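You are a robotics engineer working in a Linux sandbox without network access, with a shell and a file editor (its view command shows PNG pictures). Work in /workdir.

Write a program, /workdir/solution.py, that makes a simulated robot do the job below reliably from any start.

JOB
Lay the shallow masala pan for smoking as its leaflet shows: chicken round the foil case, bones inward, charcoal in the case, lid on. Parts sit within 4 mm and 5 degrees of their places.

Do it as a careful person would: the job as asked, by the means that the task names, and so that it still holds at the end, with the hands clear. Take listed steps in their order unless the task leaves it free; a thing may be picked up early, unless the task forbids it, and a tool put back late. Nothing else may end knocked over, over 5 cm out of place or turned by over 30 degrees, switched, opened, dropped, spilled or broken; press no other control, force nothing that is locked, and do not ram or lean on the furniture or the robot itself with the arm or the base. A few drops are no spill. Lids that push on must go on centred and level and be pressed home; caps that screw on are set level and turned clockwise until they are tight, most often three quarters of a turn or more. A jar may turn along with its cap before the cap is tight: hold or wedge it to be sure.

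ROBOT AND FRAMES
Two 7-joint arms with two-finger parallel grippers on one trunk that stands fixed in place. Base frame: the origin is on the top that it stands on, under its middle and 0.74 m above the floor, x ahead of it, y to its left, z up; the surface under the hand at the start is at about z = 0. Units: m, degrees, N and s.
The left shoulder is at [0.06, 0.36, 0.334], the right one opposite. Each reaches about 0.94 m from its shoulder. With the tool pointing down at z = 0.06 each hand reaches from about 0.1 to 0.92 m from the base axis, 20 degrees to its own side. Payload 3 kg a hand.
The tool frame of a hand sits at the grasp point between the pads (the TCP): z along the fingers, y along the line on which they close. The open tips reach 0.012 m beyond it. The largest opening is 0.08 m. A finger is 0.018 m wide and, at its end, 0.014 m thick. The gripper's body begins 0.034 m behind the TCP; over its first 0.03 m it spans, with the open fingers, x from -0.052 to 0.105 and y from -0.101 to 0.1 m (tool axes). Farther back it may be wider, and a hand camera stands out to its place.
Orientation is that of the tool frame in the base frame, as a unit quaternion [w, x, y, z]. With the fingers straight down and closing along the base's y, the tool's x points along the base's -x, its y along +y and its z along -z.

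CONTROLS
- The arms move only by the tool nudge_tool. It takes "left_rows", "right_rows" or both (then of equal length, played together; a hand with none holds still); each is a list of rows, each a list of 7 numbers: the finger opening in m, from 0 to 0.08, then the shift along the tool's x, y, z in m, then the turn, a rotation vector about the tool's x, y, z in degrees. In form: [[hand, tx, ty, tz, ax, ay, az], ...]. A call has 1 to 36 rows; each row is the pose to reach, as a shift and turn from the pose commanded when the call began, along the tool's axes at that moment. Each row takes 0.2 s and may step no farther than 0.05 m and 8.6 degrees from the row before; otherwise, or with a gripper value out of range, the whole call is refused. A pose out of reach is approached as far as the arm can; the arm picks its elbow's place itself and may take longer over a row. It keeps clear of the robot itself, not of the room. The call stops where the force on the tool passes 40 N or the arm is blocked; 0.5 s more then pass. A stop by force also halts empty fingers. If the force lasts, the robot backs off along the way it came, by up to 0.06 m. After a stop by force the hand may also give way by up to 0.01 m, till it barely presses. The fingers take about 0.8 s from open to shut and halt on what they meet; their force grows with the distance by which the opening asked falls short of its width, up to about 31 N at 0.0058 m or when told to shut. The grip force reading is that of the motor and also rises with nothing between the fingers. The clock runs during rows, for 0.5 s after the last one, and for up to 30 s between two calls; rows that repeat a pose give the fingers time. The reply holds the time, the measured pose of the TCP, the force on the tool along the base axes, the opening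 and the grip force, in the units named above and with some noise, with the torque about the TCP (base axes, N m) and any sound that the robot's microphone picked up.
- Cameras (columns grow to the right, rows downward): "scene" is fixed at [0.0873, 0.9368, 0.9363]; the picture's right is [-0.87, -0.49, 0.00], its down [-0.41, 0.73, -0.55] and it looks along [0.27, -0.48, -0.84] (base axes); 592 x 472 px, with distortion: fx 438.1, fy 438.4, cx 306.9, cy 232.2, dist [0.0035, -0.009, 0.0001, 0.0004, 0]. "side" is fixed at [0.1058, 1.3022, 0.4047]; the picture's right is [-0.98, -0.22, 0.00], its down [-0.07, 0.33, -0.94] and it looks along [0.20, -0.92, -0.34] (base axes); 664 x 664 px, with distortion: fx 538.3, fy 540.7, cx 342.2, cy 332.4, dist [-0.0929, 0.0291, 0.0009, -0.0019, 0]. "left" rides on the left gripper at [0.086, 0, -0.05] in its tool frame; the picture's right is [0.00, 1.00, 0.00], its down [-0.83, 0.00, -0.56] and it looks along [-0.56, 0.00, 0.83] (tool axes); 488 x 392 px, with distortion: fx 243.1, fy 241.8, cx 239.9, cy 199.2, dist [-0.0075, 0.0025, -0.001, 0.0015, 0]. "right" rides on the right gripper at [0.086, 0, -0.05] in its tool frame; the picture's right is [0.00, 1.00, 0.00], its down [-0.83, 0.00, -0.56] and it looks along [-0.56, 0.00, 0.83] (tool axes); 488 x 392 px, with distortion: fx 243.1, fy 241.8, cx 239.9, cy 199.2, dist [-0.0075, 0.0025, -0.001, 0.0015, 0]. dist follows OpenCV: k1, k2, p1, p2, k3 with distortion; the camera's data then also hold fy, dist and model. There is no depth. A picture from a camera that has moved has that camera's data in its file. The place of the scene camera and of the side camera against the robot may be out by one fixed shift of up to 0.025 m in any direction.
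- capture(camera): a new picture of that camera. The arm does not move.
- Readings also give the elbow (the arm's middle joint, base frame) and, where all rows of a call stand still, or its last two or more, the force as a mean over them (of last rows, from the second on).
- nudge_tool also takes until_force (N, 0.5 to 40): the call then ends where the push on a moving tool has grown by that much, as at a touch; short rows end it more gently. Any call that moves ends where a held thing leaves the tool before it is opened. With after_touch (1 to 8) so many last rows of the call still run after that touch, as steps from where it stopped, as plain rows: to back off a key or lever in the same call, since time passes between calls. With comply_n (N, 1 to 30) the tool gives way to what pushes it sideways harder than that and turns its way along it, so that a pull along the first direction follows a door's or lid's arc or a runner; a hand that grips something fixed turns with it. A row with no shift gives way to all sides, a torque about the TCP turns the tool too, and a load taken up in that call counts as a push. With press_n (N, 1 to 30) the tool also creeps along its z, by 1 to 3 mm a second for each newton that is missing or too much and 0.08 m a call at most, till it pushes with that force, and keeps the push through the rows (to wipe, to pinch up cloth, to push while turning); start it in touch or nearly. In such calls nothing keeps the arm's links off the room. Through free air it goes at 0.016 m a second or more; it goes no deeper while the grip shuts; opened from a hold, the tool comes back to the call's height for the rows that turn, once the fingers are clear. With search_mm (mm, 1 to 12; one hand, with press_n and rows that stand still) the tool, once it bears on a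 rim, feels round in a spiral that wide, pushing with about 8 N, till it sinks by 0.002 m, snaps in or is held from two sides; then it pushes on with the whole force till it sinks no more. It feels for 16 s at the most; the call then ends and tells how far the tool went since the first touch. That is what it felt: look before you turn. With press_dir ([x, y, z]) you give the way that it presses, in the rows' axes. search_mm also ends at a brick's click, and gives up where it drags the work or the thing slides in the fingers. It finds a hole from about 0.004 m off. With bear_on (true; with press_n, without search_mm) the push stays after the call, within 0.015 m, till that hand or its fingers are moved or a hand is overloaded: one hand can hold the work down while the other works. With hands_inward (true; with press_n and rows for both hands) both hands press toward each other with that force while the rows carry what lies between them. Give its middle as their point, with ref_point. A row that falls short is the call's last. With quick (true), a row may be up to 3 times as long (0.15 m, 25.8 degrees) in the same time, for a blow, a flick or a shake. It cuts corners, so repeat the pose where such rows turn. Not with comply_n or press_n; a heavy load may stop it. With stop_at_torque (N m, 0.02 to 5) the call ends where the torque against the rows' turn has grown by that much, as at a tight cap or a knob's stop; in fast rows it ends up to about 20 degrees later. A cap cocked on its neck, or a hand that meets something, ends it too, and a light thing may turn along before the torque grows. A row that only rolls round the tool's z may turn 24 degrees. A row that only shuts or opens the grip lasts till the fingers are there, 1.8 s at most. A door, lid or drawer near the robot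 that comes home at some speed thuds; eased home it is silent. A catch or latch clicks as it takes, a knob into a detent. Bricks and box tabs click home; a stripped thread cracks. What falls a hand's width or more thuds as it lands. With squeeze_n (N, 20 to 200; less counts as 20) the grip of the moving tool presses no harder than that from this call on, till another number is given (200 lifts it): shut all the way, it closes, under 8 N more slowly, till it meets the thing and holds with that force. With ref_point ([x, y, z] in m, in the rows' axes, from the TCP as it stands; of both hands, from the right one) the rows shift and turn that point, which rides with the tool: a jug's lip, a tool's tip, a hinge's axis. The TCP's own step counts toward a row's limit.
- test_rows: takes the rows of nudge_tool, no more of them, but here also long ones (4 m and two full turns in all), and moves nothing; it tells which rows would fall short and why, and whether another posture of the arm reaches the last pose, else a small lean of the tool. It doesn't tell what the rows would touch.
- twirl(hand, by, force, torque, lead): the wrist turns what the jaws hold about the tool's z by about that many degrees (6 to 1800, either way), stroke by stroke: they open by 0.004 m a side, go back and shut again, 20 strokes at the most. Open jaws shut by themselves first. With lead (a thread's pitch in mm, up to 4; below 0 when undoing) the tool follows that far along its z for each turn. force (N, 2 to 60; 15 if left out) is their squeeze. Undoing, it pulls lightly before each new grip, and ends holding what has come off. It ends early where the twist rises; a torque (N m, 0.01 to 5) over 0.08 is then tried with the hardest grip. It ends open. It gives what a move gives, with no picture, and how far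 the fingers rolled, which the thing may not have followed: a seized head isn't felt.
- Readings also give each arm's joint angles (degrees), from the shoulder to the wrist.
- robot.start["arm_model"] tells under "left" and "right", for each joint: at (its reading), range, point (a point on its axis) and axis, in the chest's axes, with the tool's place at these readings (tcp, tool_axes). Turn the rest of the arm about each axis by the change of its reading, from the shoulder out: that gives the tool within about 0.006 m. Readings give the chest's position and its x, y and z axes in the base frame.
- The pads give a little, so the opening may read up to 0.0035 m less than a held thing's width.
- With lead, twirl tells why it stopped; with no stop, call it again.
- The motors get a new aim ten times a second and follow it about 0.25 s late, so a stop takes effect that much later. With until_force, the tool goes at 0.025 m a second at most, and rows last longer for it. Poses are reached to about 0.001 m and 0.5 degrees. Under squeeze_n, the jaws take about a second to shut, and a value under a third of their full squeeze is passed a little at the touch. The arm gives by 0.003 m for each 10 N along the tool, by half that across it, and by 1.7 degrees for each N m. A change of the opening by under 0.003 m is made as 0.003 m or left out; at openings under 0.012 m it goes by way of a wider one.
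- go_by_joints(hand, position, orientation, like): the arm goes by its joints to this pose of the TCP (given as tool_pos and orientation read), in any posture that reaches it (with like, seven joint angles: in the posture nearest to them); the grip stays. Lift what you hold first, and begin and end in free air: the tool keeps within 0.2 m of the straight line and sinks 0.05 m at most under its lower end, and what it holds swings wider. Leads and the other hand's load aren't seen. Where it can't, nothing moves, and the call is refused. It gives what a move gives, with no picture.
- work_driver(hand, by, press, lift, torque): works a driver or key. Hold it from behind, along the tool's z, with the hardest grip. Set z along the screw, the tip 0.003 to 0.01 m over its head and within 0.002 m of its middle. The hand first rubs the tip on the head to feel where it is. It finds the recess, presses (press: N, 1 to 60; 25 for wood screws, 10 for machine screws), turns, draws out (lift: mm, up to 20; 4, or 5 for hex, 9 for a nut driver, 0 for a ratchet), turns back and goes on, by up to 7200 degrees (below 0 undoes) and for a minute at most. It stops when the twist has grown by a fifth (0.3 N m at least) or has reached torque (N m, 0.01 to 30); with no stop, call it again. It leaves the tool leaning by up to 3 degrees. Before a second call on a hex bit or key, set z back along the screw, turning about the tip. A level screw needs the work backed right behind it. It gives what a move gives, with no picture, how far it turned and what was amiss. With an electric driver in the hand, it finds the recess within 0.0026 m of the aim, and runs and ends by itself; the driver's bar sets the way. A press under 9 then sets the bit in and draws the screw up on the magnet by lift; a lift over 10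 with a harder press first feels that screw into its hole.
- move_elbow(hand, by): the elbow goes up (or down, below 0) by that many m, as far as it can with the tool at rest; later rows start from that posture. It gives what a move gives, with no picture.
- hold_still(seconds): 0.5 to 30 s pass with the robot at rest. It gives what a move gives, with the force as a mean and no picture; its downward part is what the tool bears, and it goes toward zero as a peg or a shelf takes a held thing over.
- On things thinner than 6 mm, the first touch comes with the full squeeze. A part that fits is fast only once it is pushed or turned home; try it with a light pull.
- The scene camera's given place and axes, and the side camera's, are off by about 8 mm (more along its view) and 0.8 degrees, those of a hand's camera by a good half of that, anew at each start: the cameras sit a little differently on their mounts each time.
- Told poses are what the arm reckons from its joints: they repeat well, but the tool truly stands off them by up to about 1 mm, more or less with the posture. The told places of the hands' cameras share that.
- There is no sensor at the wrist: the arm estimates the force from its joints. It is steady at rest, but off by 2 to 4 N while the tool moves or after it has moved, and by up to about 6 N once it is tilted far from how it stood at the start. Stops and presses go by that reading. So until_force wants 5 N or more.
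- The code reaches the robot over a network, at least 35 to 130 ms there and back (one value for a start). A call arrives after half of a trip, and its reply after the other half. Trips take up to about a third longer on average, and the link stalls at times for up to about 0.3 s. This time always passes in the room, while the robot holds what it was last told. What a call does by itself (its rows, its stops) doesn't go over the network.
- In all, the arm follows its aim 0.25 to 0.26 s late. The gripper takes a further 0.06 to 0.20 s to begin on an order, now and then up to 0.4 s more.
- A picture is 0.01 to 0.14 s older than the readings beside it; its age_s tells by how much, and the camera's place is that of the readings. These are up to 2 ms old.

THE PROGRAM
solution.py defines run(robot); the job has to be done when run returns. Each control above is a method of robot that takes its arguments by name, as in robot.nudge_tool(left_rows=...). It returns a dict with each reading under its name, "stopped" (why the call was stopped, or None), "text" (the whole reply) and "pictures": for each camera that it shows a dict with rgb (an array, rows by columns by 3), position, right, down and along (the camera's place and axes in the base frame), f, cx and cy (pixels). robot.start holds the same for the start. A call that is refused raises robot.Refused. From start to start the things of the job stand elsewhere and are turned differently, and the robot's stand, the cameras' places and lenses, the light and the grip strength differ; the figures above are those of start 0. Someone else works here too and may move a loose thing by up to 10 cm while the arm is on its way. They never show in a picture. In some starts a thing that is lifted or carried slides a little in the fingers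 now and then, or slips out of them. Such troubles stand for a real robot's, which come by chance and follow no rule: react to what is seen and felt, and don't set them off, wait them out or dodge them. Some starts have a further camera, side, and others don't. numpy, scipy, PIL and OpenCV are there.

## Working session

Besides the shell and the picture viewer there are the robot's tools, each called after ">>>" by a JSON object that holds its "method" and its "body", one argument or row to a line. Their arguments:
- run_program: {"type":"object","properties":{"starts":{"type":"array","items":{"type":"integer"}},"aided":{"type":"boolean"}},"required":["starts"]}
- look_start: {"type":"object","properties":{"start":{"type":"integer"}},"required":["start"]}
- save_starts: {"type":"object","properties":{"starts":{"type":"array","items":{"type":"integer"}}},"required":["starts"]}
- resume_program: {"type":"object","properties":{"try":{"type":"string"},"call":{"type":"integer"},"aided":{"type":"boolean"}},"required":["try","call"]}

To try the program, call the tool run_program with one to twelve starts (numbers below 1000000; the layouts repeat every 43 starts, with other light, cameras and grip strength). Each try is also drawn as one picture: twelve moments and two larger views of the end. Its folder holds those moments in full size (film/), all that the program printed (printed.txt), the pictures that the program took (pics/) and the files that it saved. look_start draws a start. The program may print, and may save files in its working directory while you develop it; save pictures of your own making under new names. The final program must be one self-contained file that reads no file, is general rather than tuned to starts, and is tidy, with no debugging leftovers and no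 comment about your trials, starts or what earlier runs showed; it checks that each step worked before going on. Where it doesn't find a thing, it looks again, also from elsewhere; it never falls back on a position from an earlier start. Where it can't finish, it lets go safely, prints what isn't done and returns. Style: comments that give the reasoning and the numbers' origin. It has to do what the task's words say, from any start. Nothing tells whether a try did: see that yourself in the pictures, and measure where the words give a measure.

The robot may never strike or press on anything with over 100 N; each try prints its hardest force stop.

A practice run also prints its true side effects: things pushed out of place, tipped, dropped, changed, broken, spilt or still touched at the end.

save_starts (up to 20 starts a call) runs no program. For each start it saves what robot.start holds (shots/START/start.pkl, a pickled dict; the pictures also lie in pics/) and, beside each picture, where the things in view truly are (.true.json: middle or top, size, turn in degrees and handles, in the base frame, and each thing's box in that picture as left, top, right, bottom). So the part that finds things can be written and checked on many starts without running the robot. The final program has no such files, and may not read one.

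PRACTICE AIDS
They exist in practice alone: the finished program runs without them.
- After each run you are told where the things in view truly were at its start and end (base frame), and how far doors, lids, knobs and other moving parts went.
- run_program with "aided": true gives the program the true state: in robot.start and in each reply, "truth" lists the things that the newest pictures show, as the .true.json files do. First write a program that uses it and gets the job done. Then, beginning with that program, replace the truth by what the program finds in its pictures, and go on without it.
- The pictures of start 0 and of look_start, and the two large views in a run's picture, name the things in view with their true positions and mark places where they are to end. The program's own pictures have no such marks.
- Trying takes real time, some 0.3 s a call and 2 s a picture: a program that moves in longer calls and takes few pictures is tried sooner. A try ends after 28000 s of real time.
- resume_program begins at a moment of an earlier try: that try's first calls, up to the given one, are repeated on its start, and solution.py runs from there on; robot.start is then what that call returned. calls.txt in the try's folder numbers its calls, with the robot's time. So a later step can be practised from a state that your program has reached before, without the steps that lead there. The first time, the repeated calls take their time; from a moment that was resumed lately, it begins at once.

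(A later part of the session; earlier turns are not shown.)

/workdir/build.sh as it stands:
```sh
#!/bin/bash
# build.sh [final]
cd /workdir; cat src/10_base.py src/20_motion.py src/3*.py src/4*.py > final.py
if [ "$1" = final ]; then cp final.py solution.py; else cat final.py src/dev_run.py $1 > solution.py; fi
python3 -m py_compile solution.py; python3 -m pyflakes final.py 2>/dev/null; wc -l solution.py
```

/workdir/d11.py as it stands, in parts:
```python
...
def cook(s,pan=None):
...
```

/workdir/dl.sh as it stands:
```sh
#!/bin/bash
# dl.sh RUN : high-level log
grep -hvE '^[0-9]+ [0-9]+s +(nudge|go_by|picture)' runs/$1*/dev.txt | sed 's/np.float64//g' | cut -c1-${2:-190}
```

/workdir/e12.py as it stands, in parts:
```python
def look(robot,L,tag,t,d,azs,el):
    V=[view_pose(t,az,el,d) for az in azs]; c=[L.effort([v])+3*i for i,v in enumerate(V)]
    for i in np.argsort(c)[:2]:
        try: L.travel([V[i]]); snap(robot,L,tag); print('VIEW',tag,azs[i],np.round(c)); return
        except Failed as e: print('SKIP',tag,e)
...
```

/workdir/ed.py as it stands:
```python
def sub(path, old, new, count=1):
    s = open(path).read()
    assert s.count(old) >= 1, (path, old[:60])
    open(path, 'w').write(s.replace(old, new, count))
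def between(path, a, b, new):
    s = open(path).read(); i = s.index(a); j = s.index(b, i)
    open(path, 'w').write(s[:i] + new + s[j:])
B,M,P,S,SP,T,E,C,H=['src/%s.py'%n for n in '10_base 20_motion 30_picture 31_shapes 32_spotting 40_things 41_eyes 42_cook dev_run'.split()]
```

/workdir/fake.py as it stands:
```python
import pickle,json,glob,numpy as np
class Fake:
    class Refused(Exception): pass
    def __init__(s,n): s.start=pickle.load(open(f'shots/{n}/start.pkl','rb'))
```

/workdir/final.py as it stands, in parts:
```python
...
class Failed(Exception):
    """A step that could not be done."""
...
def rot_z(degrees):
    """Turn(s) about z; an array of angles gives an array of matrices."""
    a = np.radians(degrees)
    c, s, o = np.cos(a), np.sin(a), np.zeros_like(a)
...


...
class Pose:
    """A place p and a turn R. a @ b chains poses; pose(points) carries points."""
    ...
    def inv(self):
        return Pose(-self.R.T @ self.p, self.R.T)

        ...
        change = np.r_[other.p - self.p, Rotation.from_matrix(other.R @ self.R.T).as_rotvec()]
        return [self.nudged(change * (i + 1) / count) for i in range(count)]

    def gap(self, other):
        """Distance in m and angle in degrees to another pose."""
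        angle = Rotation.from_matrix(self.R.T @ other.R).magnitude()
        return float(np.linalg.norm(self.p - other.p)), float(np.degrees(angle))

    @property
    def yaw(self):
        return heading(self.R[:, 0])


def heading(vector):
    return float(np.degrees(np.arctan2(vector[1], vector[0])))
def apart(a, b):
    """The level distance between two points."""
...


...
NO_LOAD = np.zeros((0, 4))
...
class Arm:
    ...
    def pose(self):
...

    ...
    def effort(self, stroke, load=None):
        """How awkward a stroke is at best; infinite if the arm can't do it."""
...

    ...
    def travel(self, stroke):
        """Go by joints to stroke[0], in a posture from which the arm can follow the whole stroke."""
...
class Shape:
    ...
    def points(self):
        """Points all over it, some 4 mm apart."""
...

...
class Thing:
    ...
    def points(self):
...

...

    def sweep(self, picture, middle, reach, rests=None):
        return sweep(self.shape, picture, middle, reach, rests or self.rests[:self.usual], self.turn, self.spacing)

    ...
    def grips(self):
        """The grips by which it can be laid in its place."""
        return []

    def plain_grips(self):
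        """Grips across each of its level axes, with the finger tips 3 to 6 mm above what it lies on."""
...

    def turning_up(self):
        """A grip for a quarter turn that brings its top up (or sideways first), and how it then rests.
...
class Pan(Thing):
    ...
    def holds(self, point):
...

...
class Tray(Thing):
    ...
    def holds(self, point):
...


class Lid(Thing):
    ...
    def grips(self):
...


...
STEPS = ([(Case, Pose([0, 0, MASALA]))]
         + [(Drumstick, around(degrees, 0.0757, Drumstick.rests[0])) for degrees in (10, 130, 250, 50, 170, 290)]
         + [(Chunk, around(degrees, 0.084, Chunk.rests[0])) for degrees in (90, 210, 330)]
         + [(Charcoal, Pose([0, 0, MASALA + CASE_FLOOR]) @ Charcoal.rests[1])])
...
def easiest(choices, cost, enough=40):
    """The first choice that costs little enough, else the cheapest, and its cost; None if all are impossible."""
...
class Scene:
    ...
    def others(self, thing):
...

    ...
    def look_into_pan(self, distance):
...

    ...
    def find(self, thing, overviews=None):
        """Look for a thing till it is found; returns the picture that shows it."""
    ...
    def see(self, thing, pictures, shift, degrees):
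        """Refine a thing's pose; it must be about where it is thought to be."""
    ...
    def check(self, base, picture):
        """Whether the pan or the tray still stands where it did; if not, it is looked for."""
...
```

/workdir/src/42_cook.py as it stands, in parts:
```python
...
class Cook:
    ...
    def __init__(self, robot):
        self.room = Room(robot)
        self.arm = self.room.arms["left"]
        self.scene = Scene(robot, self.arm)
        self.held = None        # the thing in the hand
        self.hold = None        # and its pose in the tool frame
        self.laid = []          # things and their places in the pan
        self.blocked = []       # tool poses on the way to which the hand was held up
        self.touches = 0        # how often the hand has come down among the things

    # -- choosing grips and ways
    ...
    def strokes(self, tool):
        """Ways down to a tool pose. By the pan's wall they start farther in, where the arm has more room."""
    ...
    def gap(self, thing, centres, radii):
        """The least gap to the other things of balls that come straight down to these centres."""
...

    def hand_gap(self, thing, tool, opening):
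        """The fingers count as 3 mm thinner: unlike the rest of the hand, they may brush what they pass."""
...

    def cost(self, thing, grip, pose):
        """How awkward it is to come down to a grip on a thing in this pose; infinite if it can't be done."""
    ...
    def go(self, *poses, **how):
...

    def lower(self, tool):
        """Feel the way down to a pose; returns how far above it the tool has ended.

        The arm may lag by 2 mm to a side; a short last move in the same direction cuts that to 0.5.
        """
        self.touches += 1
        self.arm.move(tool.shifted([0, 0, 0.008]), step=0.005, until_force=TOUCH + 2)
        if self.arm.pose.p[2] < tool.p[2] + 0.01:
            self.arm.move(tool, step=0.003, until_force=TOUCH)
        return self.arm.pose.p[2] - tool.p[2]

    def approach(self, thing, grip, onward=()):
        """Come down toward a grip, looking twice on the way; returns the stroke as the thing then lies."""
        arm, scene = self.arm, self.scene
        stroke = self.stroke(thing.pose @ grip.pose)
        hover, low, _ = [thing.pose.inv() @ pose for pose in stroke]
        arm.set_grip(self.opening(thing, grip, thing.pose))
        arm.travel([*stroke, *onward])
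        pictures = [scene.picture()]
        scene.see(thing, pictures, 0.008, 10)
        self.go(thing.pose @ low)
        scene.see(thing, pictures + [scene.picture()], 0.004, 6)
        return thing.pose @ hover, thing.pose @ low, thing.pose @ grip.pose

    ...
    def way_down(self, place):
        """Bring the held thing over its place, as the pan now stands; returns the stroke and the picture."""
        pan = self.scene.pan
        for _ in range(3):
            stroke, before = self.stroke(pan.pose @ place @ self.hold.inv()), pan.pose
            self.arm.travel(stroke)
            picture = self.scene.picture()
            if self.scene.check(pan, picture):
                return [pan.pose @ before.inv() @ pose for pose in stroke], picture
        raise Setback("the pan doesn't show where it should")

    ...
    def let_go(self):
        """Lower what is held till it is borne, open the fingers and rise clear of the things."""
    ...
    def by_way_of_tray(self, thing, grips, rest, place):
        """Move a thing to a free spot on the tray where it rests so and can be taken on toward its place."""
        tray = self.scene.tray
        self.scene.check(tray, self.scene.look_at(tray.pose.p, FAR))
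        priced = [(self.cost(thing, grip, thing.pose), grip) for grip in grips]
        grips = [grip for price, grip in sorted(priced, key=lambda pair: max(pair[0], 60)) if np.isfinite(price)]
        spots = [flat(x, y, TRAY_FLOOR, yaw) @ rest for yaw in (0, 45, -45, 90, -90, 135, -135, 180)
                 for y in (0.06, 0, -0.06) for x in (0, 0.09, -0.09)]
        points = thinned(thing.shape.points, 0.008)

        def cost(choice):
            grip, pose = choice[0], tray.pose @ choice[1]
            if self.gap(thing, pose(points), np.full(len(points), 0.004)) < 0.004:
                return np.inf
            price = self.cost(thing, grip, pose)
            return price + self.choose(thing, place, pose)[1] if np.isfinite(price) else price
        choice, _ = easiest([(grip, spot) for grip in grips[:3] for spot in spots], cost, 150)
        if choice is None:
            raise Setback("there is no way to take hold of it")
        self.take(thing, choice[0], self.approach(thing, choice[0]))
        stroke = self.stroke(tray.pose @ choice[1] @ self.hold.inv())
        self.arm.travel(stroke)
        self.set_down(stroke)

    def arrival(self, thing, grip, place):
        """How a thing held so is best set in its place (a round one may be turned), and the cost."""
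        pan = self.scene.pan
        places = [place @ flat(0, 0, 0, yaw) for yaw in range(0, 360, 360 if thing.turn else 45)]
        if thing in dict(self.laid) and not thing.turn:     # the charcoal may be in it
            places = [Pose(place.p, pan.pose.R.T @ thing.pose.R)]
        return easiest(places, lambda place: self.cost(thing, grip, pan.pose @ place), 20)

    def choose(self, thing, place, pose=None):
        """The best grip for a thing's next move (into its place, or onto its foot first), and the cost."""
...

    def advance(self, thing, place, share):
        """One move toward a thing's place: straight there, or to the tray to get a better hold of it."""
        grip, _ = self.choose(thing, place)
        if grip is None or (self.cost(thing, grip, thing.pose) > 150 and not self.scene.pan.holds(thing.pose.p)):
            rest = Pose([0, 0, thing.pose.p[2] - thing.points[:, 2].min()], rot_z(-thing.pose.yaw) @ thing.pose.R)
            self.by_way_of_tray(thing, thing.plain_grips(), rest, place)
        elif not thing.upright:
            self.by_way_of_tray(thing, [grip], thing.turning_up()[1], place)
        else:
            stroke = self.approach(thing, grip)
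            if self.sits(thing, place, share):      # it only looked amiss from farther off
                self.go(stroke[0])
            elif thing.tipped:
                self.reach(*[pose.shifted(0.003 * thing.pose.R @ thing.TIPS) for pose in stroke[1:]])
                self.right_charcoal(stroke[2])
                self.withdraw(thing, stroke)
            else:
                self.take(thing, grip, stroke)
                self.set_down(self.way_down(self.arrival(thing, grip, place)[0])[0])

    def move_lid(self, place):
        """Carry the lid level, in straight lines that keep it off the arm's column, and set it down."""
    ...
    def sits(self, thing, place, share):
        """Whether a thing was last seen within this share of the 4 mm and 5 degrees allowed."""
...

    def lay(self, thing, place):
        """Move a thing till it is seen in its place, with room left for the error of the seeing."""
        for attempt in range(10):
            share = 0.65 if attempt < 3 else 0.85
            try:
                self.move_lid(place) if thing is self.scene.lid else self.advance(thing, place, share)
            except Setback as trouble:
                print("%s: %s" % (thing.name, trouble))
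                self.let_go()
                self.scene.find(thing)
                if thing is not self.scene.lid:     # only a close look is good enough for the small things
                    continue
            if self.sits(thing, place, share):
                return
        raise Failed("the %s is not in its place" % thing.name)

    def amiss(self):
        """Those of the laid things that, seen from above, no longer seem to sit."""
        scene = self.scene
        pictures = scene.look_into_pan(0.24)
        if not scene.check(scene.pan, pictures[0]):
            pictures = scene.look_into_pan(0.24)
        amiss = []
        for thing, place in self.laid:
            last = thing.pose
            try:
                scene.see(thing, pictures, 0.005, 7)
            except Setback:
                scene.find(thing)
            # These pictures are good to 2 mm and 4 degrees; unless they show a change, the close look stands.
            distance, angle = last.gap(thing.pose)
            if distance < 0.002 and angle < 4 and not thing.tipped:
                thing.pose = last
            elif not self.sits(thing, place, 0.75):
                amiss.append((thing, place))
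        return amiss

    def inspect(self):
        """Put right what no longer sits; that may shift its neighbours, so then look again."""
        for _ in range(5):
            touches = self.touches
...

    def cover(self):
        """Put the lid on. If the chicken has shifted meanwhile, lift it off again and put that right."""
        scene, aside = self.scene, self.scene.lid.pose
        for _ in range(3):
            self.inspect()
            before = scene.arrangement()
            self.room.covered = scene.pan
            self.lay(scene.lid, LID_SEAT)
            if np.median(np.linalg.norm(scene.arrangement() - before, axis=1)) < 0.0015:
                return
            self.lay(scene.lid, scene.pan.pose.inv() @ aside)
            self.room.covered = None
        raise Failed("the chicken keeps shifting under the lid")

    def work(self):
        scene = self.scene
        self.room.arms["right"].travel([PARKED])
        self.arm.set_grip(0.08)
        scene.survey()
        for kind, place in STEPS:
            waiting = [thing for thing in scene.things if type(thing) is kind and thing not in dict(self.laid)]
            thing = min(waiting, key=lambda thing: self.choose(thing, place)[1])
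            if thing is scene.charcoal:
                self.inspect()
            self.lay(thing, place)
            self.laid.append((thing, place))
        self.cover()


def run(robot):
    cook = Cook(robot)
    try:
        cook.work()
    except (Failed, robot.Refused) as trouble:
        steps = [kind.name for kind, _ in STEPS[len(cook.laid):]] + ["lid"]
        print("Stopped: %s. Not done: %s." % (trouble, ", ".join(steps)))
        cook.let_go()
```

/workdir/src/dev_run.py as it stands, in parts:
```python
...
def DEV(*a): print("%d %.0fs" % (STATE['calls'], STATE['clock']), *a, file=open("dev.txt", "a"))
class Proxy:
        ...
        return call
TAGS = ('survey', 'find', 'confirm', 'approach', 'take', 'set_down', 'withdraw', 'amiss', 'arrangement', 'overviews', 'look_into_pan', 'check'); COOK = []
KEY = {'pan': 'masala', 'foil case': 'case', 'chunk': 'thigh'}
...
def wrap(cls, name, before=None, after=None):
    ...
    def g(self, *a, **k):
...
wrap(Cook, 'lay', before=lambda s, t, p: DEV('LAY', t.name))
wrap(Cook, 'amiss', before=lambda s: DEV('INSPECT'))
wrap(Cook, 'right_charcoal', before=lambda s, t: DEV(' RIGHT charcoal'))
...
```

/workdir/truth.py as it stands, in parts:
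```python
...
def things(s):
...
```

```bash
cd /workdir && cat > m1.py <<'EOF'
from d11 import *
f=lambda v:int(min(999,v))
for s in (29,32):
    c=cook(s); S=c.scene; S.case.pose=S.pan.pose@STEPS[0][1]; print(s,S.pan.pose.p,S.tray.pose.p)
    for t in S.chicken: print('  pick',t.name,t.pose.p.round(2),[f(c.cost(t,g,t.pose)) for g in t.grips()],'plain',[f(c.cost(t,g,t.pose)) for g in t.plain_grips()][:14])
    for K,p in STEPS[1:10]:
        t=[t for t in S.chicken if type(t) is K][0]; print('  place',round(p.yaw),[f(c.cost(t,g,S.pan.pose@p)) for g in t.grips()],[f(min(c.arm.effort(st,NO_LOAD) for st in c.strokes(S.pan.pose@p@g.pose))) for g in t.grips()])
# with the charcoal in
c=cook(5); S=c.scene; S.case.pose=S.pan.pose@STEPS[0][1]; S.charcoal.pose=S.pan.pose@STEPS[-1][1]
ts=S.chicken
for t,(K,p) in zip(ts,STEPS[1:10]): t.pose=S.pan.pose@p
for t in ts:
    a=[round(1000*c.hand_gap(t,t.pose@g.pose,g.width+t.play),1) for g in t.grips()]; k=S.charcoal.pose; S.charcoal.pose=None
    b=[round(1000*c.hand_gap(t,t.pose@g.pose,g.width+t.play),1) for g in t.grips()]; S.charcoal.pose=k
    print(t.name,round(t.pose.yaw),a,b)
EOF
python3 m1.py
```

```text
29 [0.333 0.059 0.   ] [0.34822222 0.36355556 0.        ]
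  pick drumstick [0.25 0.37 0.02] [999, 999] plain [999, 999, 173, 999, 999, 999, 43, 999, 999, 999, 999, 999, 999, 999]
  pick drumstick [0.25 0.44 0.02] [999, 999] plain [173, 173, 137, 999, 999, 999, 21, 999, 999, 999, 999, 999, 999, 999]
  pick drumstick [0.35 0.36 0.02] [999, 999] plain [106, 106, 14, 141, 999, 999, 8, 267, 999, 999, 999, 999, 999, 999]
  pick drumstick [0.35 0.43 0.02] [999, 999] plain [103, 105, 13, 38, 999, 999, 6, 139, 999, 999, 999, 999, 999, 999]
  pick drumstick [0.45 0.36 0.02] [999, 999] plain [16, 999, 4, 10, 999, 999, 999, 26, 999, 999, 999, 999, 999, 999]
  pick drumstick [0.45 0.43 0.02] [999, 999] plain [8, 999, 4, 11, 999, 999, 999, 9, 999, 999, 999, 999, 999, 999]
  pick chunk [0.25 0.3  0.02] [999, 999, 999] plain [999, 999, 999, 999, 144, 106, 999, 999, 117, 144, 999, 999, 999, 231]
  pick chunk [0.34 0.3  0.02] [999, 999, 999] plain [127, 183, 127, 127, 85, 114, 14, 29, 116, 999, 999, 999, 34, 142]
  pick chunk [0.44 0.29 0.02] [999, 40, 169] plain [8, 8, 8, 8, 16, 24, 6, 12, 15, 16, 999, 999, 7, 18]
  place 10 [14, 17] [12, 14]
  place 130 [6, 7] [4, 4]
  place -110 [10, 13] [7, 10]
  place 50 [8, 9] [6, 6]
  place 170 [6, 8] [5, 5]
  place -70 [8, 9] [5, 6]
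  place 90 [6, 24, 6] [5, 6, 5]
  place -150 [8, 24, 9] [7, 6, 8]
  place -30 [8, 23, 8] [8, 5, 8]
32 [0.338 0.062 0.   ] [0.334      0.33933333 0.        ]
  pick drumstick [0.24 0.34 0.02] [999, 999] plain [999, 999, 999, 999, 999, 999, 77, 999, 999, 999, 999, 999, 999, 999]
  pick drumstick [0.24 0.41 0.02] [999, 999] plain [999, 999, 999, 999, 999, 999, 65, 999, 999, 999, 999, 999, 999, 999]
  pick drumstick [0.33 0.34 0.02] [999, 999] plain [128, 128, 14, 185, 999, 999, 9, 999, 999, 999, 999, 999, 999, 999]
  pick drumstick [0.33 0.41 0.02] [999, 999] plain [129, 128, 14, 22, 999, 999, 9, 237, 999, 999, 999, 999, 999, 999]
  pick drumstick [0.43 0.34 0.02] [999, 999] plain [8, 8, 6, 12, 999, 999, 3, 25, 999, 999, 999, 999, 999, 999]
  pick drumstick [0.43 0.41 0.02] [999, 999] plain [18, 18, 5, 12, 999, 999, 3, 36, 999, 999, 999, 999, 999, 999]
  pick chunk [0.24 0.27 0.02] [999, 999, 999] plain [999, 999, 999, 999, 999, 197, 999, 999, 218, 999, 999, 999, 179, 999]
  pick chunk [0.33 0.27 0.02] [999, 999, 999] plain [126, 999, 999, 999, 92, 85, 999, 999, 89, 999, 999, 999, 999, 163]
  pick chunk [0.43 0.27 0.02] [999, 999, 999] plain [18, 18, 18, 22, 8, 16, 8, 81, 16, 114, 999, 999, 8, 30]
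  place 10 [14, 17] [12, 14]
  place 130 [5, 7] [4, 4]
  place -110 [10, 13] [7, 10]
  place 50 [8, 9] [6, 6]
  place 170 [6, 8] [5, 5]
  place -70 [8, 9] [5, 6]
  place 90 [6, 24, 6] [5, 6, 5]
  place -150 [8, 24, 9] [7, 6, 8]
  place -30 [8, 23, 8] [8, 5, 8]
drumstick 13 [np.float64(-10.7), np.float64(-5.9)] [np.float64(1.6), np.float64(2.1)]
drumstick 133 [np.float64(-11.3), np.float64(-5.5)] [np.float64(1.6), np.float64(2.1)]
drumstick -107 [np.float64(-11.3), np.float64(-6.2)] [np.float64(1.6), np.float64(2.1)]
drumstick 53 [np.float64(-11.1), np.float64(-3.7)] [np.float64(-0.7), np.float64(-0.3)]
drumstick 173 [np.float64(-11.0), np.float64(-3.7)] [np.float64(-0.7), np.float64(-0.3)]
drumstick -67 [np.float64(-11.2), np.float64(-5.1)] [np.float64(-0.7), np.float64(-0.3)]
chunk 93 [np.float64(-8.0), np.float64(-3.5), np.float64(-3.7)] [np.float64(5.5), np.float64(3.9), np.float64(5.6)]
chunk -147 [np.float64(-7.2), np.float64(-3.6), np.float64(-3.9)] [np.float64(5.5), np.float64(3.9), np.float64(5.5)]
chunk -27 [np.float64(-7.9), np.float64(-6.6), np.float64(-5.9)] [np.float64(5.6), np.float64(3.9), np.float64(5.7)]
```

```bash
cd /workdir && for s in 1032 1036 1037; do echo == $s; ./dl.sh 051_start$s 160 | awk '/LAY charcoal/{p=1} p&&/INSPECT/{exit} p' | grep -v "check\|confirm tray" | sed -E 's/ [0-9]+s / /; s/\(true z [0-9.]+ //' ; done; grep -E "^(45[5-9]|46[0-2]) " runs/051_start1032/dev.txt | cut -c1-200
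```

```text
== 1032
445 LAY charcoal
451  TAKE charcoal [0.445 0.028 0.012] yaw 37 lean 54 width 0.026 cost 10
457   see charcoal [1.42, 1.42, 2.19]  [0.4469 0.0287 0.0121] yaw -52.3 tilt 92 ERR -0.1 0.7 yaw 0.7 tilt 92)
459   see charcoal [1.42, 2.19, 2.05]  [0.4476 0.0283 0.0121] yaw -52.4 tilt 92 ERR 0.6 0.3 yaw 0.6 tilt 92)
461   !! take the hand was held up match 2.05
461   !! advance the hand was held up match 2.05
462  FIND charcoal
471   confirm charcoal True [1.05, 1.02, 0.91] [0.4453 0.028  0.0121] yaw -52.5 tilt 92 ERR -1.7 -0.0 yaw 0.5 tilt 92)
476  TAKE charcoal [0.445 0.028 0.012] yaw 38 lean 0 width 0.026 cost 4
483   see charcoal [1.43, 1.43, 1.99]  [0.4464 0.0291 0.0121] yaw -52.5 tilt 92 ERR -0.6 1.1 yaw 0.5 tilt 92)
485   see charcoal [1.43, 1.99, 1.79]  [0.4463 0.0292 0.0121] yaw -53.0 tilt 92 ERR -0.7 1.2 yaw 0.0 tilt 92)
504   see charcoal [1.99, 1.79, 1.72]  [0.2942 0.7865 0.0161] yaw -0.8 tilt 92 ERR -0.8 0.5 yaw -0.8 tilt 92)
504  STAGED charcoal seen [-1.1  0.   0.1] [ 0.  -0.6  0. ]
510  TAKE charcoal [0.294 0.786 0.016] yaw 89 lean 54 width 0.026 cost 7
518   see charcoal [1.43, 1.43, 1.84]  [0.2945 0.7869 0.0161] yaw -0.8 tilt 92 ERR -0.5 0.9 yaw -0.8 tilt 92)
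520   see charcoal [1.43, 1.84, 1.83]  [0.2954 0.7873 0.0161] yaw -0.3 tilt 92 ERR 0.4 1.3 yaw -0.3 tilt 92)
538   see charcoal [1.59, 1.65, 1.8] TIPPED [0.2954 0.7863 0.0209] yaw 91.7 tilt 0 ERR -1.6 -1.7 yaw 0.7 tilt 7)
538  STAGED charcoal seen [-0.2 -0.   0. ] [-0.   0.   1.9]
538  TAKE charcoal [0.295 0.786 0.021] yaw -88 lean 14 width 0.023 cost 4
546   see charcoal [1.93, 2.0, 2.11] TIPPED [0.296  0.7861 0.0209] yaw 89.5 tilt 0 ERR -1.0 -1.9 yaw -1.5 tilt 7)
548   see charcoal [1.78, 1.89, 2.04] TIPPED [0.2959 0.787  0.0209] yaw 89.8 tilt 0 ERR -1.1 -1.0 yaw -1.2 tilt 7)
551  RIGHT charcoal
558   see charcoal [2.08, 2.06, 1.81]  [0.2957 0.7875 0.0209] yaw 90.9 tilt 0 ERR 0.7 0.5 yaw -0.1 tilt 0)
558  TAKE charcoal [0.296 0.787 0.021] yaw -89 lean 14 width 0.023 cost 4
562   see charcoal [2.25, 2.22, 1.94]  [0.2959 0.7865 0.0209] yaw 90.9 tilt 0 ERR 0.9 -0.5 yaw -0.1 tilt 0)
564   see charcoal [2.11, 2.1, 1.79]  [0.2958 0.7874 0.0209] yaw 90.9 tilt 0 ERR 0.8 0.4 yaw -0.1 tilt 0)
569  SET charcoal [0.    0.    0.028] 0
578  RIGHT charcoal
585   see charcoal [1.09, 1.08, 0.91]  [0.3353 0.4572 0.0279] yaw 1.7 tilt 0 ERR 0.3 -0.8 yaw 0.7 tilt 0)
585  LAID charcoal seen [-0.7  0.3 -0. ] [-0.   0.   1.6] TRUE [-1.   1.   0.1] yaw 1 tilt 0
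== 1036
422 LAY charcoal
427  TAKE charcoal [0.587 0.443 0.012] yaw -76 lean 0 width 0.026 cost 4
434   see charcoal [1.39, 1.39, 1.86]  [0.5892 0.4413 0.0121] yaw -165.4 tilt 92 ERR 1.2 -0.7 yaw -0.4 tilt 92)
436   see charcoal [1.39, 1.86, 1.54]  [0.5891 0.4413 0.0121] yaw -165.7 tilt 92 ERR 1.1 -0.7 yaw -0.7 tilt 92)
460   see charcoal [1.86, 1.54, 1.44]  [0.3037 0.8625 0.0161] yaw -1.8 tilt 92 ERR 0.7 -0.5 yaw -0.8 tilt 92)
460  STAGED charcoal seen [-0.2 -0.  -0. ] [ 0.  -0.8  0. ]
466  TAKE charcoal [0.304 0.862 0.016] yaw 88 lean 54 width 0.026 cost 5
475   see charcoal [1.35, 1.35, 1.93]  [0.3033 0.8654 0.0161] yaw -1.3 tilt 92 ERR 0.3 2.4 yaw -0.3 tilt 92)
477   see charcoal [1.35, 1.93, 1.86]  [0.3025 0.8648 0.0161] yaw -1.2 tilt 92 ERR -0.5 1.8 yaw -0.2 tilt 92)
496   see charcoal [1.5, 1.56, 1.53] TIPPED [0.3044 0.8629 0.0209] yaw 89.3 tilt 0 ERR -1.6 -0.1 yaw 0.3 tilt 7)
496  STAGED charcoal seen [ 0.4 -0.   0. ] [ 0.  -0.   0.3]
496  TAKE charcoal [0.304 0.863 0.021] yaw -91 lean 14 width 0.023 cost 2
504   see charcoal [1.8, 1.9, 1.98] TIPPED [0.3049 0.8617 0.0209] yaw 87.9 tilt 0 ERR -1.1 -1.3 yaw -1.1 tilt 7)
506   see charcoal [1.56, 1.66, 1.83] TIPPED [0.3047 0.8625 0.0209] yaw 87.7 tilt 0 ERR -1.3 -0.5 yaw -1.3 tilt 7)
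509  RIGHT charcoal
516   see charcoal [1.79, 1.76, 1.51]  [0.3042 0.8626 0.0209] yaw 89.2 tilt 0 ERR 0.2 0.6 yaw 0.2 tilt 0)
516  TAKE charcoal [0.304 0.863 0.021] yaw -91 lean 14 width 0.023 cost 2
520   see charcoal [2.04, 2.02, 1.75]  [0.3047 0.8622 0.0209] yaw 88.9 tilt 0 ERR 0.7 0.2 yaw -0.1 tilt 0)
522   see charcoal [1.52, 1.53, 1.34]  [0.3037 0.863  0.0209] yaw 88.7 tilt 0 ERR -0.3 1.0 yaw -0.3 tilt 0)
527  SET charcoal [0.    0.    0.028] 0
536  RIGHT charcoal
543   see charcoal [0.93, 0.92, 0.76]  [0.3363 0.5308 0.0279] yaw -3.8 tilt 0 ERR 0.3 0.8 yaw 0.2 tilt 0)
543  LAID charcoal seen [-0.7  0.7  0. ] [-0.   0.   1.2] TRUE [-0.1  1.   0.1] yaw 1 tilt 0
== 1037
442 LAY charcoal
449  TAKE charcoal [0.558 0.363 0.012] yaw 55 lean 20 width 0.026 cost 7
456   see charcoal [1.32, 1.32, 1.97]  [0.5598 0.3642 0.0121] yaw 145.7 tilt 92 ERR -0.2 2.2 yaw -0.3 tilt 92)
458   see charcoal [1.32, 1.97, 1.79]  [0.5594 0.3633 0.0121] yaw 145.9 tilt 92 ERR -0.6 1.3 yaw -0.1 tilt 92)
478   see charcoal [1.97, 1.79, 1.78]  [0.3255 0.8055 0.0161] yaw -8.7 tilt 92 ERR 0.5 0.5 yaw 0.3 tilt 92)
478  STAGED charcoal seen [-0.6 -0.  -0.9] [-0.  -0.1  0. ]
482  TAKE charcoal [0.325 0.805 0.016] yaw 81 lean 54 width 0.026 cost 6
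490   see charcoal [1.36, 1.36, 1.79]  [0.3246 0.8067 0.0161] yaw -9.0 tilt 92 ERR -0.4 1.7 yaw -0.0 tilt 92)
492   see charcoal [1.36, 1.79, 1.67]  [0.3255 0.8066 0.0161] yaw -9.3 tilt 92 ERR 0.5 1.6 yaw -0.3 tilt 92)
514   see charcoal [1.72, 1.73, 1.24]  [0.326  0.8051 0.0209] yaw 83.4 tilt 0 ERR 1.0 0.1 yaw 1.4 tilt 0)
514  STAGED charcoal seen [0.6 0.  0. ] [-0. -0.  2.]
514  TAKE charcoal [0.326 0.805 0.021] yaw -97 lean 14 width 0.023 cost 3
523   see charcoal [1.82, 1.83, 1.62]  [0.3264 0.8044 0.0209] yaw 82.4 tilt 0 ERR 1.4 -0.6 yaw 0.4 tilt 0)
525   see charcoal [1.78, 1.79, 1.61]  [0.3263 0.8054 0.0209] yaw 82.0 tilt 0 ERR 1.3 0.4 yaw -0.0 tilt 0)
530  SET charcoal [0.    0.    0.028] 0
541  RIGHT charcoal
548   see charcoal [1.01, 1.01, 0.85]  [0.323  0.4526 0.0279] yaw 3.0 tilt 0 ERR 1.0 -0.4 yaw -1.0 tilt 0)
548  LAID charcoal seen [-1.3  1.7 -0. ] [ 0. -0. -0.] TRUE [-1.9  2.1  0.1] yaw 1 tilt 0
455 611s       nudge [0.4366, 0.0201, 0.1191] [90, 26, -34, 131, -56, 50, -39] [-0.9, 2.8, 0.8] 0.0395   
457 611s    picture 80 approach
457 611s   see charcoal [1.42, 1.42, 2.19]  [0.4469 0.0287 0.0121] yaw -52.3 tilt 92 ERR -0.1 0.7 yaw 0.7 (true z 0.0120 tilt 92)
458 612s       nudge [0.4375, 0.0218, 0.0587] [87, 35, -32, 128, -56, 45, -34] [-2.1, 2.3, 3.8] 0.0395   
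459 612s    picture 81 approach
459 612s   see charcoal [1.42, 2.19, 2.05]  [0.4476 0.0283 0.0121] yaw -52.4 tilt 92 ERR 0.6 0.3 yaw 0.6 (true z 0.0120 tilt 92)
460 613s       nudge [0.4383, 0.0216, 0.0596] [87, 35, -32, 128, -56, 45, -34] [-2.2, 1.4, 3.3] 0.0395   
461 615s       nudge [0.4379, 0.0205, 0.0411] [86, 38, -31, 127, -56, 43, -33] [-0.9, 3.7, 5.3] 0.0395 STOPPED stopped in row 6 (left hand): the force on the tool changed by as much as was asked; the 
461 615s   !! take the hand was held up match 2.05
461 615s   !! advance the hand was held up match 2.05
462 617s       nudge [0.4378, 0.021, 0.1304] [88, 23, -33, 131, -58, 51, -39] [-1.0, 3.2, 1.1] 0.0395   
462 617s  FIND charcoal
```

```bash
cd /workdir && cat truth.py | head -20; cat > m2.py <<'EOF'
from truth import things
import numpy as np
mine=('masala','drumstick','thigh','case','charcoal','lid','tray','leaflet','switch')
for s in range(43):
    T=things(s); o=[t for t in T if not any(k in t['name'] for k in mine)]
    out=[]
    for k in ('charcoal','case','pan lid'):
        t=[t for t in T if k in t['name']][0]
        if not o: continue
        u=min(o,key=lambda u:np.hypot(*np.subtract(u['centre'],t['centre'])[:2])); d=np.hypot(*np.subtract(u['centre'],t['centre'])[:2])
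        if d<(0.2 if k=='pan lid' else 0.17): out.append('%s-%s %.2f'%(k,u['name'][:14],d))
    if out: print(s,out)
T=things(0); print([(t['name'],t['centre'],t['size']) for t in T if not any(k in t['name'] for k in mine)])
EOF
python3 m2.py
```

```text
import pickle,json,glob,sys
import numpy as np
def things(s):
    T={}
    for f in glob.glob(f'shots/{s}/pics/*.true.json'):
        for t in json.load(open(f))['things']: T[(t['name'],tuple(t['centre']))]=t
    return [T[k] for k in sorted(T)]
if __name__=='__main__':
  for s in list(range(46))+[86,87]:
    T=things(s); d=pickle.load(open(f'shots/{s}/start.pkl','rb'))
    o=f'{s:2d} '
    for n in ['pan','lid','case','charcoal','leaflet']:
        t=[t for t in T if (t['name'].endswith(n) or t['name'].startswith(n))]
        o+=f' {n}:'+(f"{t[0]['centre'][0]:.3f},{t[0]['centre'][1]:.3f},{t[0]['yaw']:4.0f}" if t else '------')
    c=[t for t in T if 'marin' in t['name']]
    m=np.mean([t['centre'] for t in c],0)
    o+=f" tray {m[0]:.3f},{m[1]:.3f},{np.mean([t['yaw'] for t in c]):3.0f} n{len(c)} R{d['right_tool_pos'][:2]} {len(d['pictures'])}"
    print(o)
  print({(t['name'],tuple(t['size'])) for s in range(43) for t in things(s)})
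0 ['charcoal-green tikka cu 0.08']
6 ['charcoal-green tikka cu 0.16']
14 ['pan lid-orange tikka c 0.19']
30 ['charcoal-green tikka cu 0.15']
39 ['charcoal-green tikka cu 0.15']
[('green tikka cube', [0.446, -0.125, 0.026], [0.031, 0.031, 0.027]), ('green tikka cube', [0.446, -0.055, 0.026], [0.031, 0.031, 0.027]), ('orange tikka cube', [0.379, -0.055, 0.026], [0.032, 0.032, 0.028])]
```

View /workdir/start0/pics/000_scene.png

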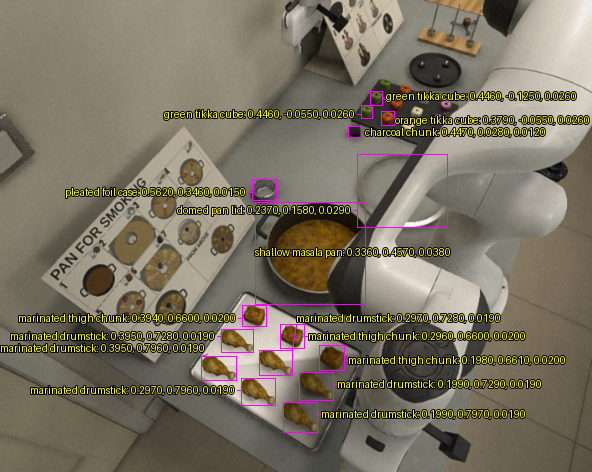

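```bash
cd /workdir && cat > p4.py <<'EOF'
from ed import *
sub(C, '''        self.laid = []          # things and their places in the pan
''', '''        self.laid = {}          # the things in the pan and their places, in the order of laying
''')
sub(C, '''        self.touches = 0        # how often the hand has come down among the things
''', '')
sub(C, '''        self.touches += 1
''', '')
sub(C, '''    def lower(self, tool):''', '''    def travel(self, stroke, onward=()):
        try:
            self.arm.travel([*stroke, *onward])
        except Setback:
            self.blocked.append(stroke[-1])
            raise

    def lower(self, tool):''')
sub(C, 'arm.travel([*stroke, *onward])\n        pictures', 'self.travel(stroke, onward)\n        pictures')
sub(C, '''            self.arm.travel(stroke)
            picture''', '''            self.travel(stroke)
            picture''')
sub(C, '''        self.arm.travel(stroke)
        self.set_down(stroke)''', '''        self.travel(stroke)
        self.set_down(stroke)''')
sub(C, 'for spot in spots], cost, 150)', 'for spot in spots], cost, 60)')
sub(C, 'if thing in dict(self.laid) and not thing.turn:     # the charcoal may be in it', 'if pan.holds(thing.pose.p) and not thing.turn:      # the charcoal may be in it')
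between(C, '''    def advance(self''', '''        else:
            stroke = self.approach(thing, grip)''', '''    def obstacle(self, thing, place):
        """The laid thing that has to come out again before the hand can get at this one, if any."""
        if self.scene.pan.holds(thing.pose.p) and self.choose(thing, place)[0] is None:
            return next((other for other in reversed(self.laid) if apart(other.pose.p, thing.pose.p) < 0.1), None)
        return None

    def advance(self, thing, place, share):
        """One move toward a thing's place: straight there, or to the tray to get a better hold of it."""
        grip, _ = self.choose(thing, place)
        base = self.scene.base(thing, thing.pose.p)
        # To turn a thing up, the hand lies nearly level; off the tray it might meet what belongs to others.
        if (grip is None or (base is not self.scene.pan and self.cost(thing, grip, thing.pose) > 150)
                or (base is None and not thing.upright)):
            self.by_way_of_tray(thing, thing.plain_grips(), thing.rest, place)
        elif not thing.upright:
            self.by_way_of_tray(thing, [grip], thing.turning_up()[1], place)
''')
between(C, '''    def lay(self''', '''    def cover(self''', '''    def lay(self, thing, place):
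        """Move a thing till it is seen in its place, with room left for the error of the seeing."""
        scene = self.scene
        for attempt in range(12):
            share = 0.65 if attempt < 4 else 0.8
            moved = thing if thing is scene.lid else self.obstacle(thing, place) or thing
            try:
                if thing is scene.lid:
                    self.move_lid(place)
                elif moved is thing:
                    self.advance(thing, place, share)
                else:
                    self.by_way_of_tray(moved, moved.grips(), moved.rest, self.laid.pop(moved))
            except Setback as trouble:
                self.recover(moved, trouble)
                if thing is not scene.lid:      # only a close look is good enough for the small things
                    continue
            if self.sits(thing, place, share):
                return
        raise Failed("the %s is not in its place" % thing.name)

    def recover(self, thing, trouble):
        print("%s: %s" % (thing.name, trouble))
        self.let_go()
        self.scene.find(thing)

    def still_sits(self, thing, pictures):
        """Whether a laid thing is in its place: in pictures from above or, if in doubt, at a close look."""
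        place, last = self.laid[thing], thing.pose
        try:
            self.scene.see(thing, pictures, 0.005, 7)
            # These pictures are good to 2 mm and 4 degrees; unless they show a change, the last close look stands.
            distance, angle = last.gap(thing.pose)
            if distance < 0.002 and angle < 4 and not thing.tipped:
                thing.pose = last
                return self.sits(thing, place, 1)
        except Setback:
            self.scene.find(thing)
        grip, _ = easiest(thing.grips(), lambda grip: self.arm.effort(self.stroke(thing.pose @ grip.pose)))
        if grip is None or not thing.upright:
            return False
        try:
            self.go(self.approach(thing, grip)[0])
        except Setback as trouble:
            self.recover(thing, trouble)
            return False
        return self.sits(thing, place, 0.8)

    def misplaced(self):
        """The last laid thing that no longer sits, if there is one."""
        pictures = self.scene.look_into_pan(0.24)
        if not self.scene.check(self.scene.pan, pictures[0]):
            pictures = self.scene.look_into_pan(0.24)
        return next((thing for thing in reversed(self.laid) if not self.still_sits(thing, pictures)), None)

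    def open_steps(self):
        return [(kind, place) for kind, place in STEPS if place not in self.laid.values()]

    def fill(self):
        """Lay what is missing, in the leaflet's order, till a look from above shows nothing amiss."""
        for _ in range(30):
            kind, place = next(iter(self.open_steps()), (None, None))
            # Once the charcoal stands, it is in the hand's way; so the chicken is checked before that, too.
            thing = self.misplaced() if kind in (Charcoal, None) else None
            if thing:
                place = self.laid.pop(thing)
            elif kind:
                # The one that is easiest to lay; if none can go straight there, the one farthest from the arm's column.
                thing = min((thing for thing in self.scene.things if type(thing) is kind and thing not in self.laid),
                            key=lambda thing: (self.choose(thing, place)[1], -apart(thing.pose.p, self.arm.shoulder)))
            else:
                return
            self.lay(thing, place)
            self.laid[thing] = place
        raise Failed("the things in the pan keep shifting")

''')
sub(C, '''            self.inspect()
            before''', '''            self.fill()
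            before''')
between(C, '''        for kind, place in STEPS:
            waiting''', '''        self.cover()''', '')
sub(C, 'for kind, _ in STEPS[len(cook.laid):]]', 'for kind, _ in cook.open_steps()]')
sub(T, '''    def sweep(self, picture''', '''    @property
    def rest(self):
        """The way in which it lies now, as in rests."""
        return Pose([0, 0, self.pose.p[2] - self.points[:, 2].min()], rot_z(-self.pose.yaw) @ self.pose.R)

    def sweep(self, picture''')
sub(H, "wrap(Cook, 'amiss', before", "wrap(Cook, 'misplaced', after=lambda s, r: DEV('MISPLACED', r and r.name), before")
sub(H, "'withdraw', 'amiss',", "'withdraw', 'misplaced',")
EOF
python3 p4.py; ./build.sh; cat > dry.py <<'EOF'
from d11 import *
import time
def dry(s,c=None):
    c=c or cook(s); S=c.scene; out=[]
    def approach(t,g,onward=()): c._g=g; c._t=t; c.hold=g.pose.inv(); w=t.pose@g.pose; out.append('%s[%d c%.0f]'%(t.name[:3],round(np.degrees(np.arcsin(w.R[2,0]))),c.cost(t,g,t.pose))); return [w]*3
    def put(b,p):
        t=c._t; t.pose=b.pose@p; out[-1]+='>%s%.0f'%('' if b is S.pan else 'T%.2f,%.2f,%d:'%(*t.pose.p[:2],t.pose.yaw),c.cost(t,c._g,t.pose) if t is not S.lid else 0); return [None]
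    c.way_down=lambda p:put(S.pan,p); c.way_to_seat=lambda p:put(S.pan,p)[0]; S.check=S.look_at=c.arm.travel=lambda *a:None
    def set_down(s):
        if s: put(S.tray,S.tray.pose.inv()@s[-1]@c.hold)
    S.arrangement=lambda:np.zeros((9,3))
    c.approach=approach; c.take=lambda *a:None; c.set_down=set_down; c.misplaced=lambda:None; c.let_go=lambda:None
    def nofind(t): raise Failed('setback')
    S.find=nofind; S.survey=lambda:None; c.arm.move=lambda *a,**k:True; c.arm.set_grip=lambda *a,**k:None; c.room.arms['right'].travel=lambda *a:None
    t0=time.time()
    try: c.work()
    except Failed as e: out.append('FAILED '+str(e))
    print(s,'%.0fs'%(time.time()-t0),' '.join(out),flush=True)
if __name__=='__main__':
  for s in eval(sys.argv[1]): dry(s)
EOF
python3 dry.py "[29,0]" & python3 dry.py "[32,17]"; wait
```

```text
1715 solution.py
29 20s foi[20 c40]>6 dru[0 c8]>T0.44,0.41,39:12 dru[35 c25]>17 dru[0 c17]>T0.44,0.41,39:12 dru[35 c25]>8 dru[20 c14]>T0.44,0.41,-6:5 dru[35 c21]>13 dru[20 c14]>T0.44,0.41,-6:5 dru[35 c21]>10 dru[35 c22]>T0.44,0.41,38:4 dru[42 c10]>7 dru[35 c43]>T0.44,0.41,38:4 dru[42 c10]>8 chu[35 c40]>24 chu[20 c15]>T0.44,0.41,-6:5 chu[35 c25]>25 chu[50 c11]>T0.44,0.41,38:3 chu[42 c27]>9 cha[0 c14]>T0.44,0.41,-5:9 cha[54 c9]>T0.44,0.35,129:17 cha[14 c25]>9 lid[25 c26]>0
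32 25s foi[20 c2]>11 dru[0 c19]>T0.43,0.39,40:9 dru[35 c28]>17 dru[0 c9]>T0.43,0.39,40:9 dru[35 c28]>8 dru[20 c14]>T0.43,0.39,40:6 dru[35 c28]>13 dru[20 c14]>T0.43,0.39,40:6 dru[42 c20]>9 dru[50 c12]>T0.43,0.39,41:3 dru[42 c20]>7 dru[50 c11]>T0.43,0.39,41:3 dru[42 c20]>8 chu[0 c18]>T0.43,0.39,40:19 chu[42 c20]>7 chu[20 c85]>T0.42,0.33,40:16 chu[42 c25]>8 chu[35 c179]>T0.43,0.39,40:6 chu[42 c20]>9 cha[0 c37]>T0.43,0.39,-3:19 cha[54 c10]>T0.42,0.33,41:27 cha[14 c12]>9 lid[25 c3]>0
0 16s foi[20 c3]>14 dru[35 c6]>69 dru[42 c5]>57 dru[42 c9]>18 dru[35 c5]>37 dru[42 c8]>13 dru[42 c5]>79 chu[42 c61]>20 chu[0 c6]>T0.30,0.79,-4:5 chu[42 c5]>10 chu[0 c22]>T0.30,0.79,-4:5 chu[42 c5]>20 cha[0 c4]>T0.30,0.79,-3:5 cha[54 c6]>T0.30,0.79,86:6 cha[14 c3]>28 lid[25 c13]>0
17 21s foi[20 c4]>38 dru[35 c11]>126 dru[42 c10]>60 dru[42 c3]>50 dru[42 c26]>55 dru[42 c7]>13 dru[35 c7]>77 chu[42 c11]>65 chu[42 c16]>11 chu[42 c6]>36 cha[0 c6]>T0.27,0.79,11:5 cha[54 c7]>T0.27,0.79,101:7 cha[22 c3]>20 lid[25 c11]>0
```

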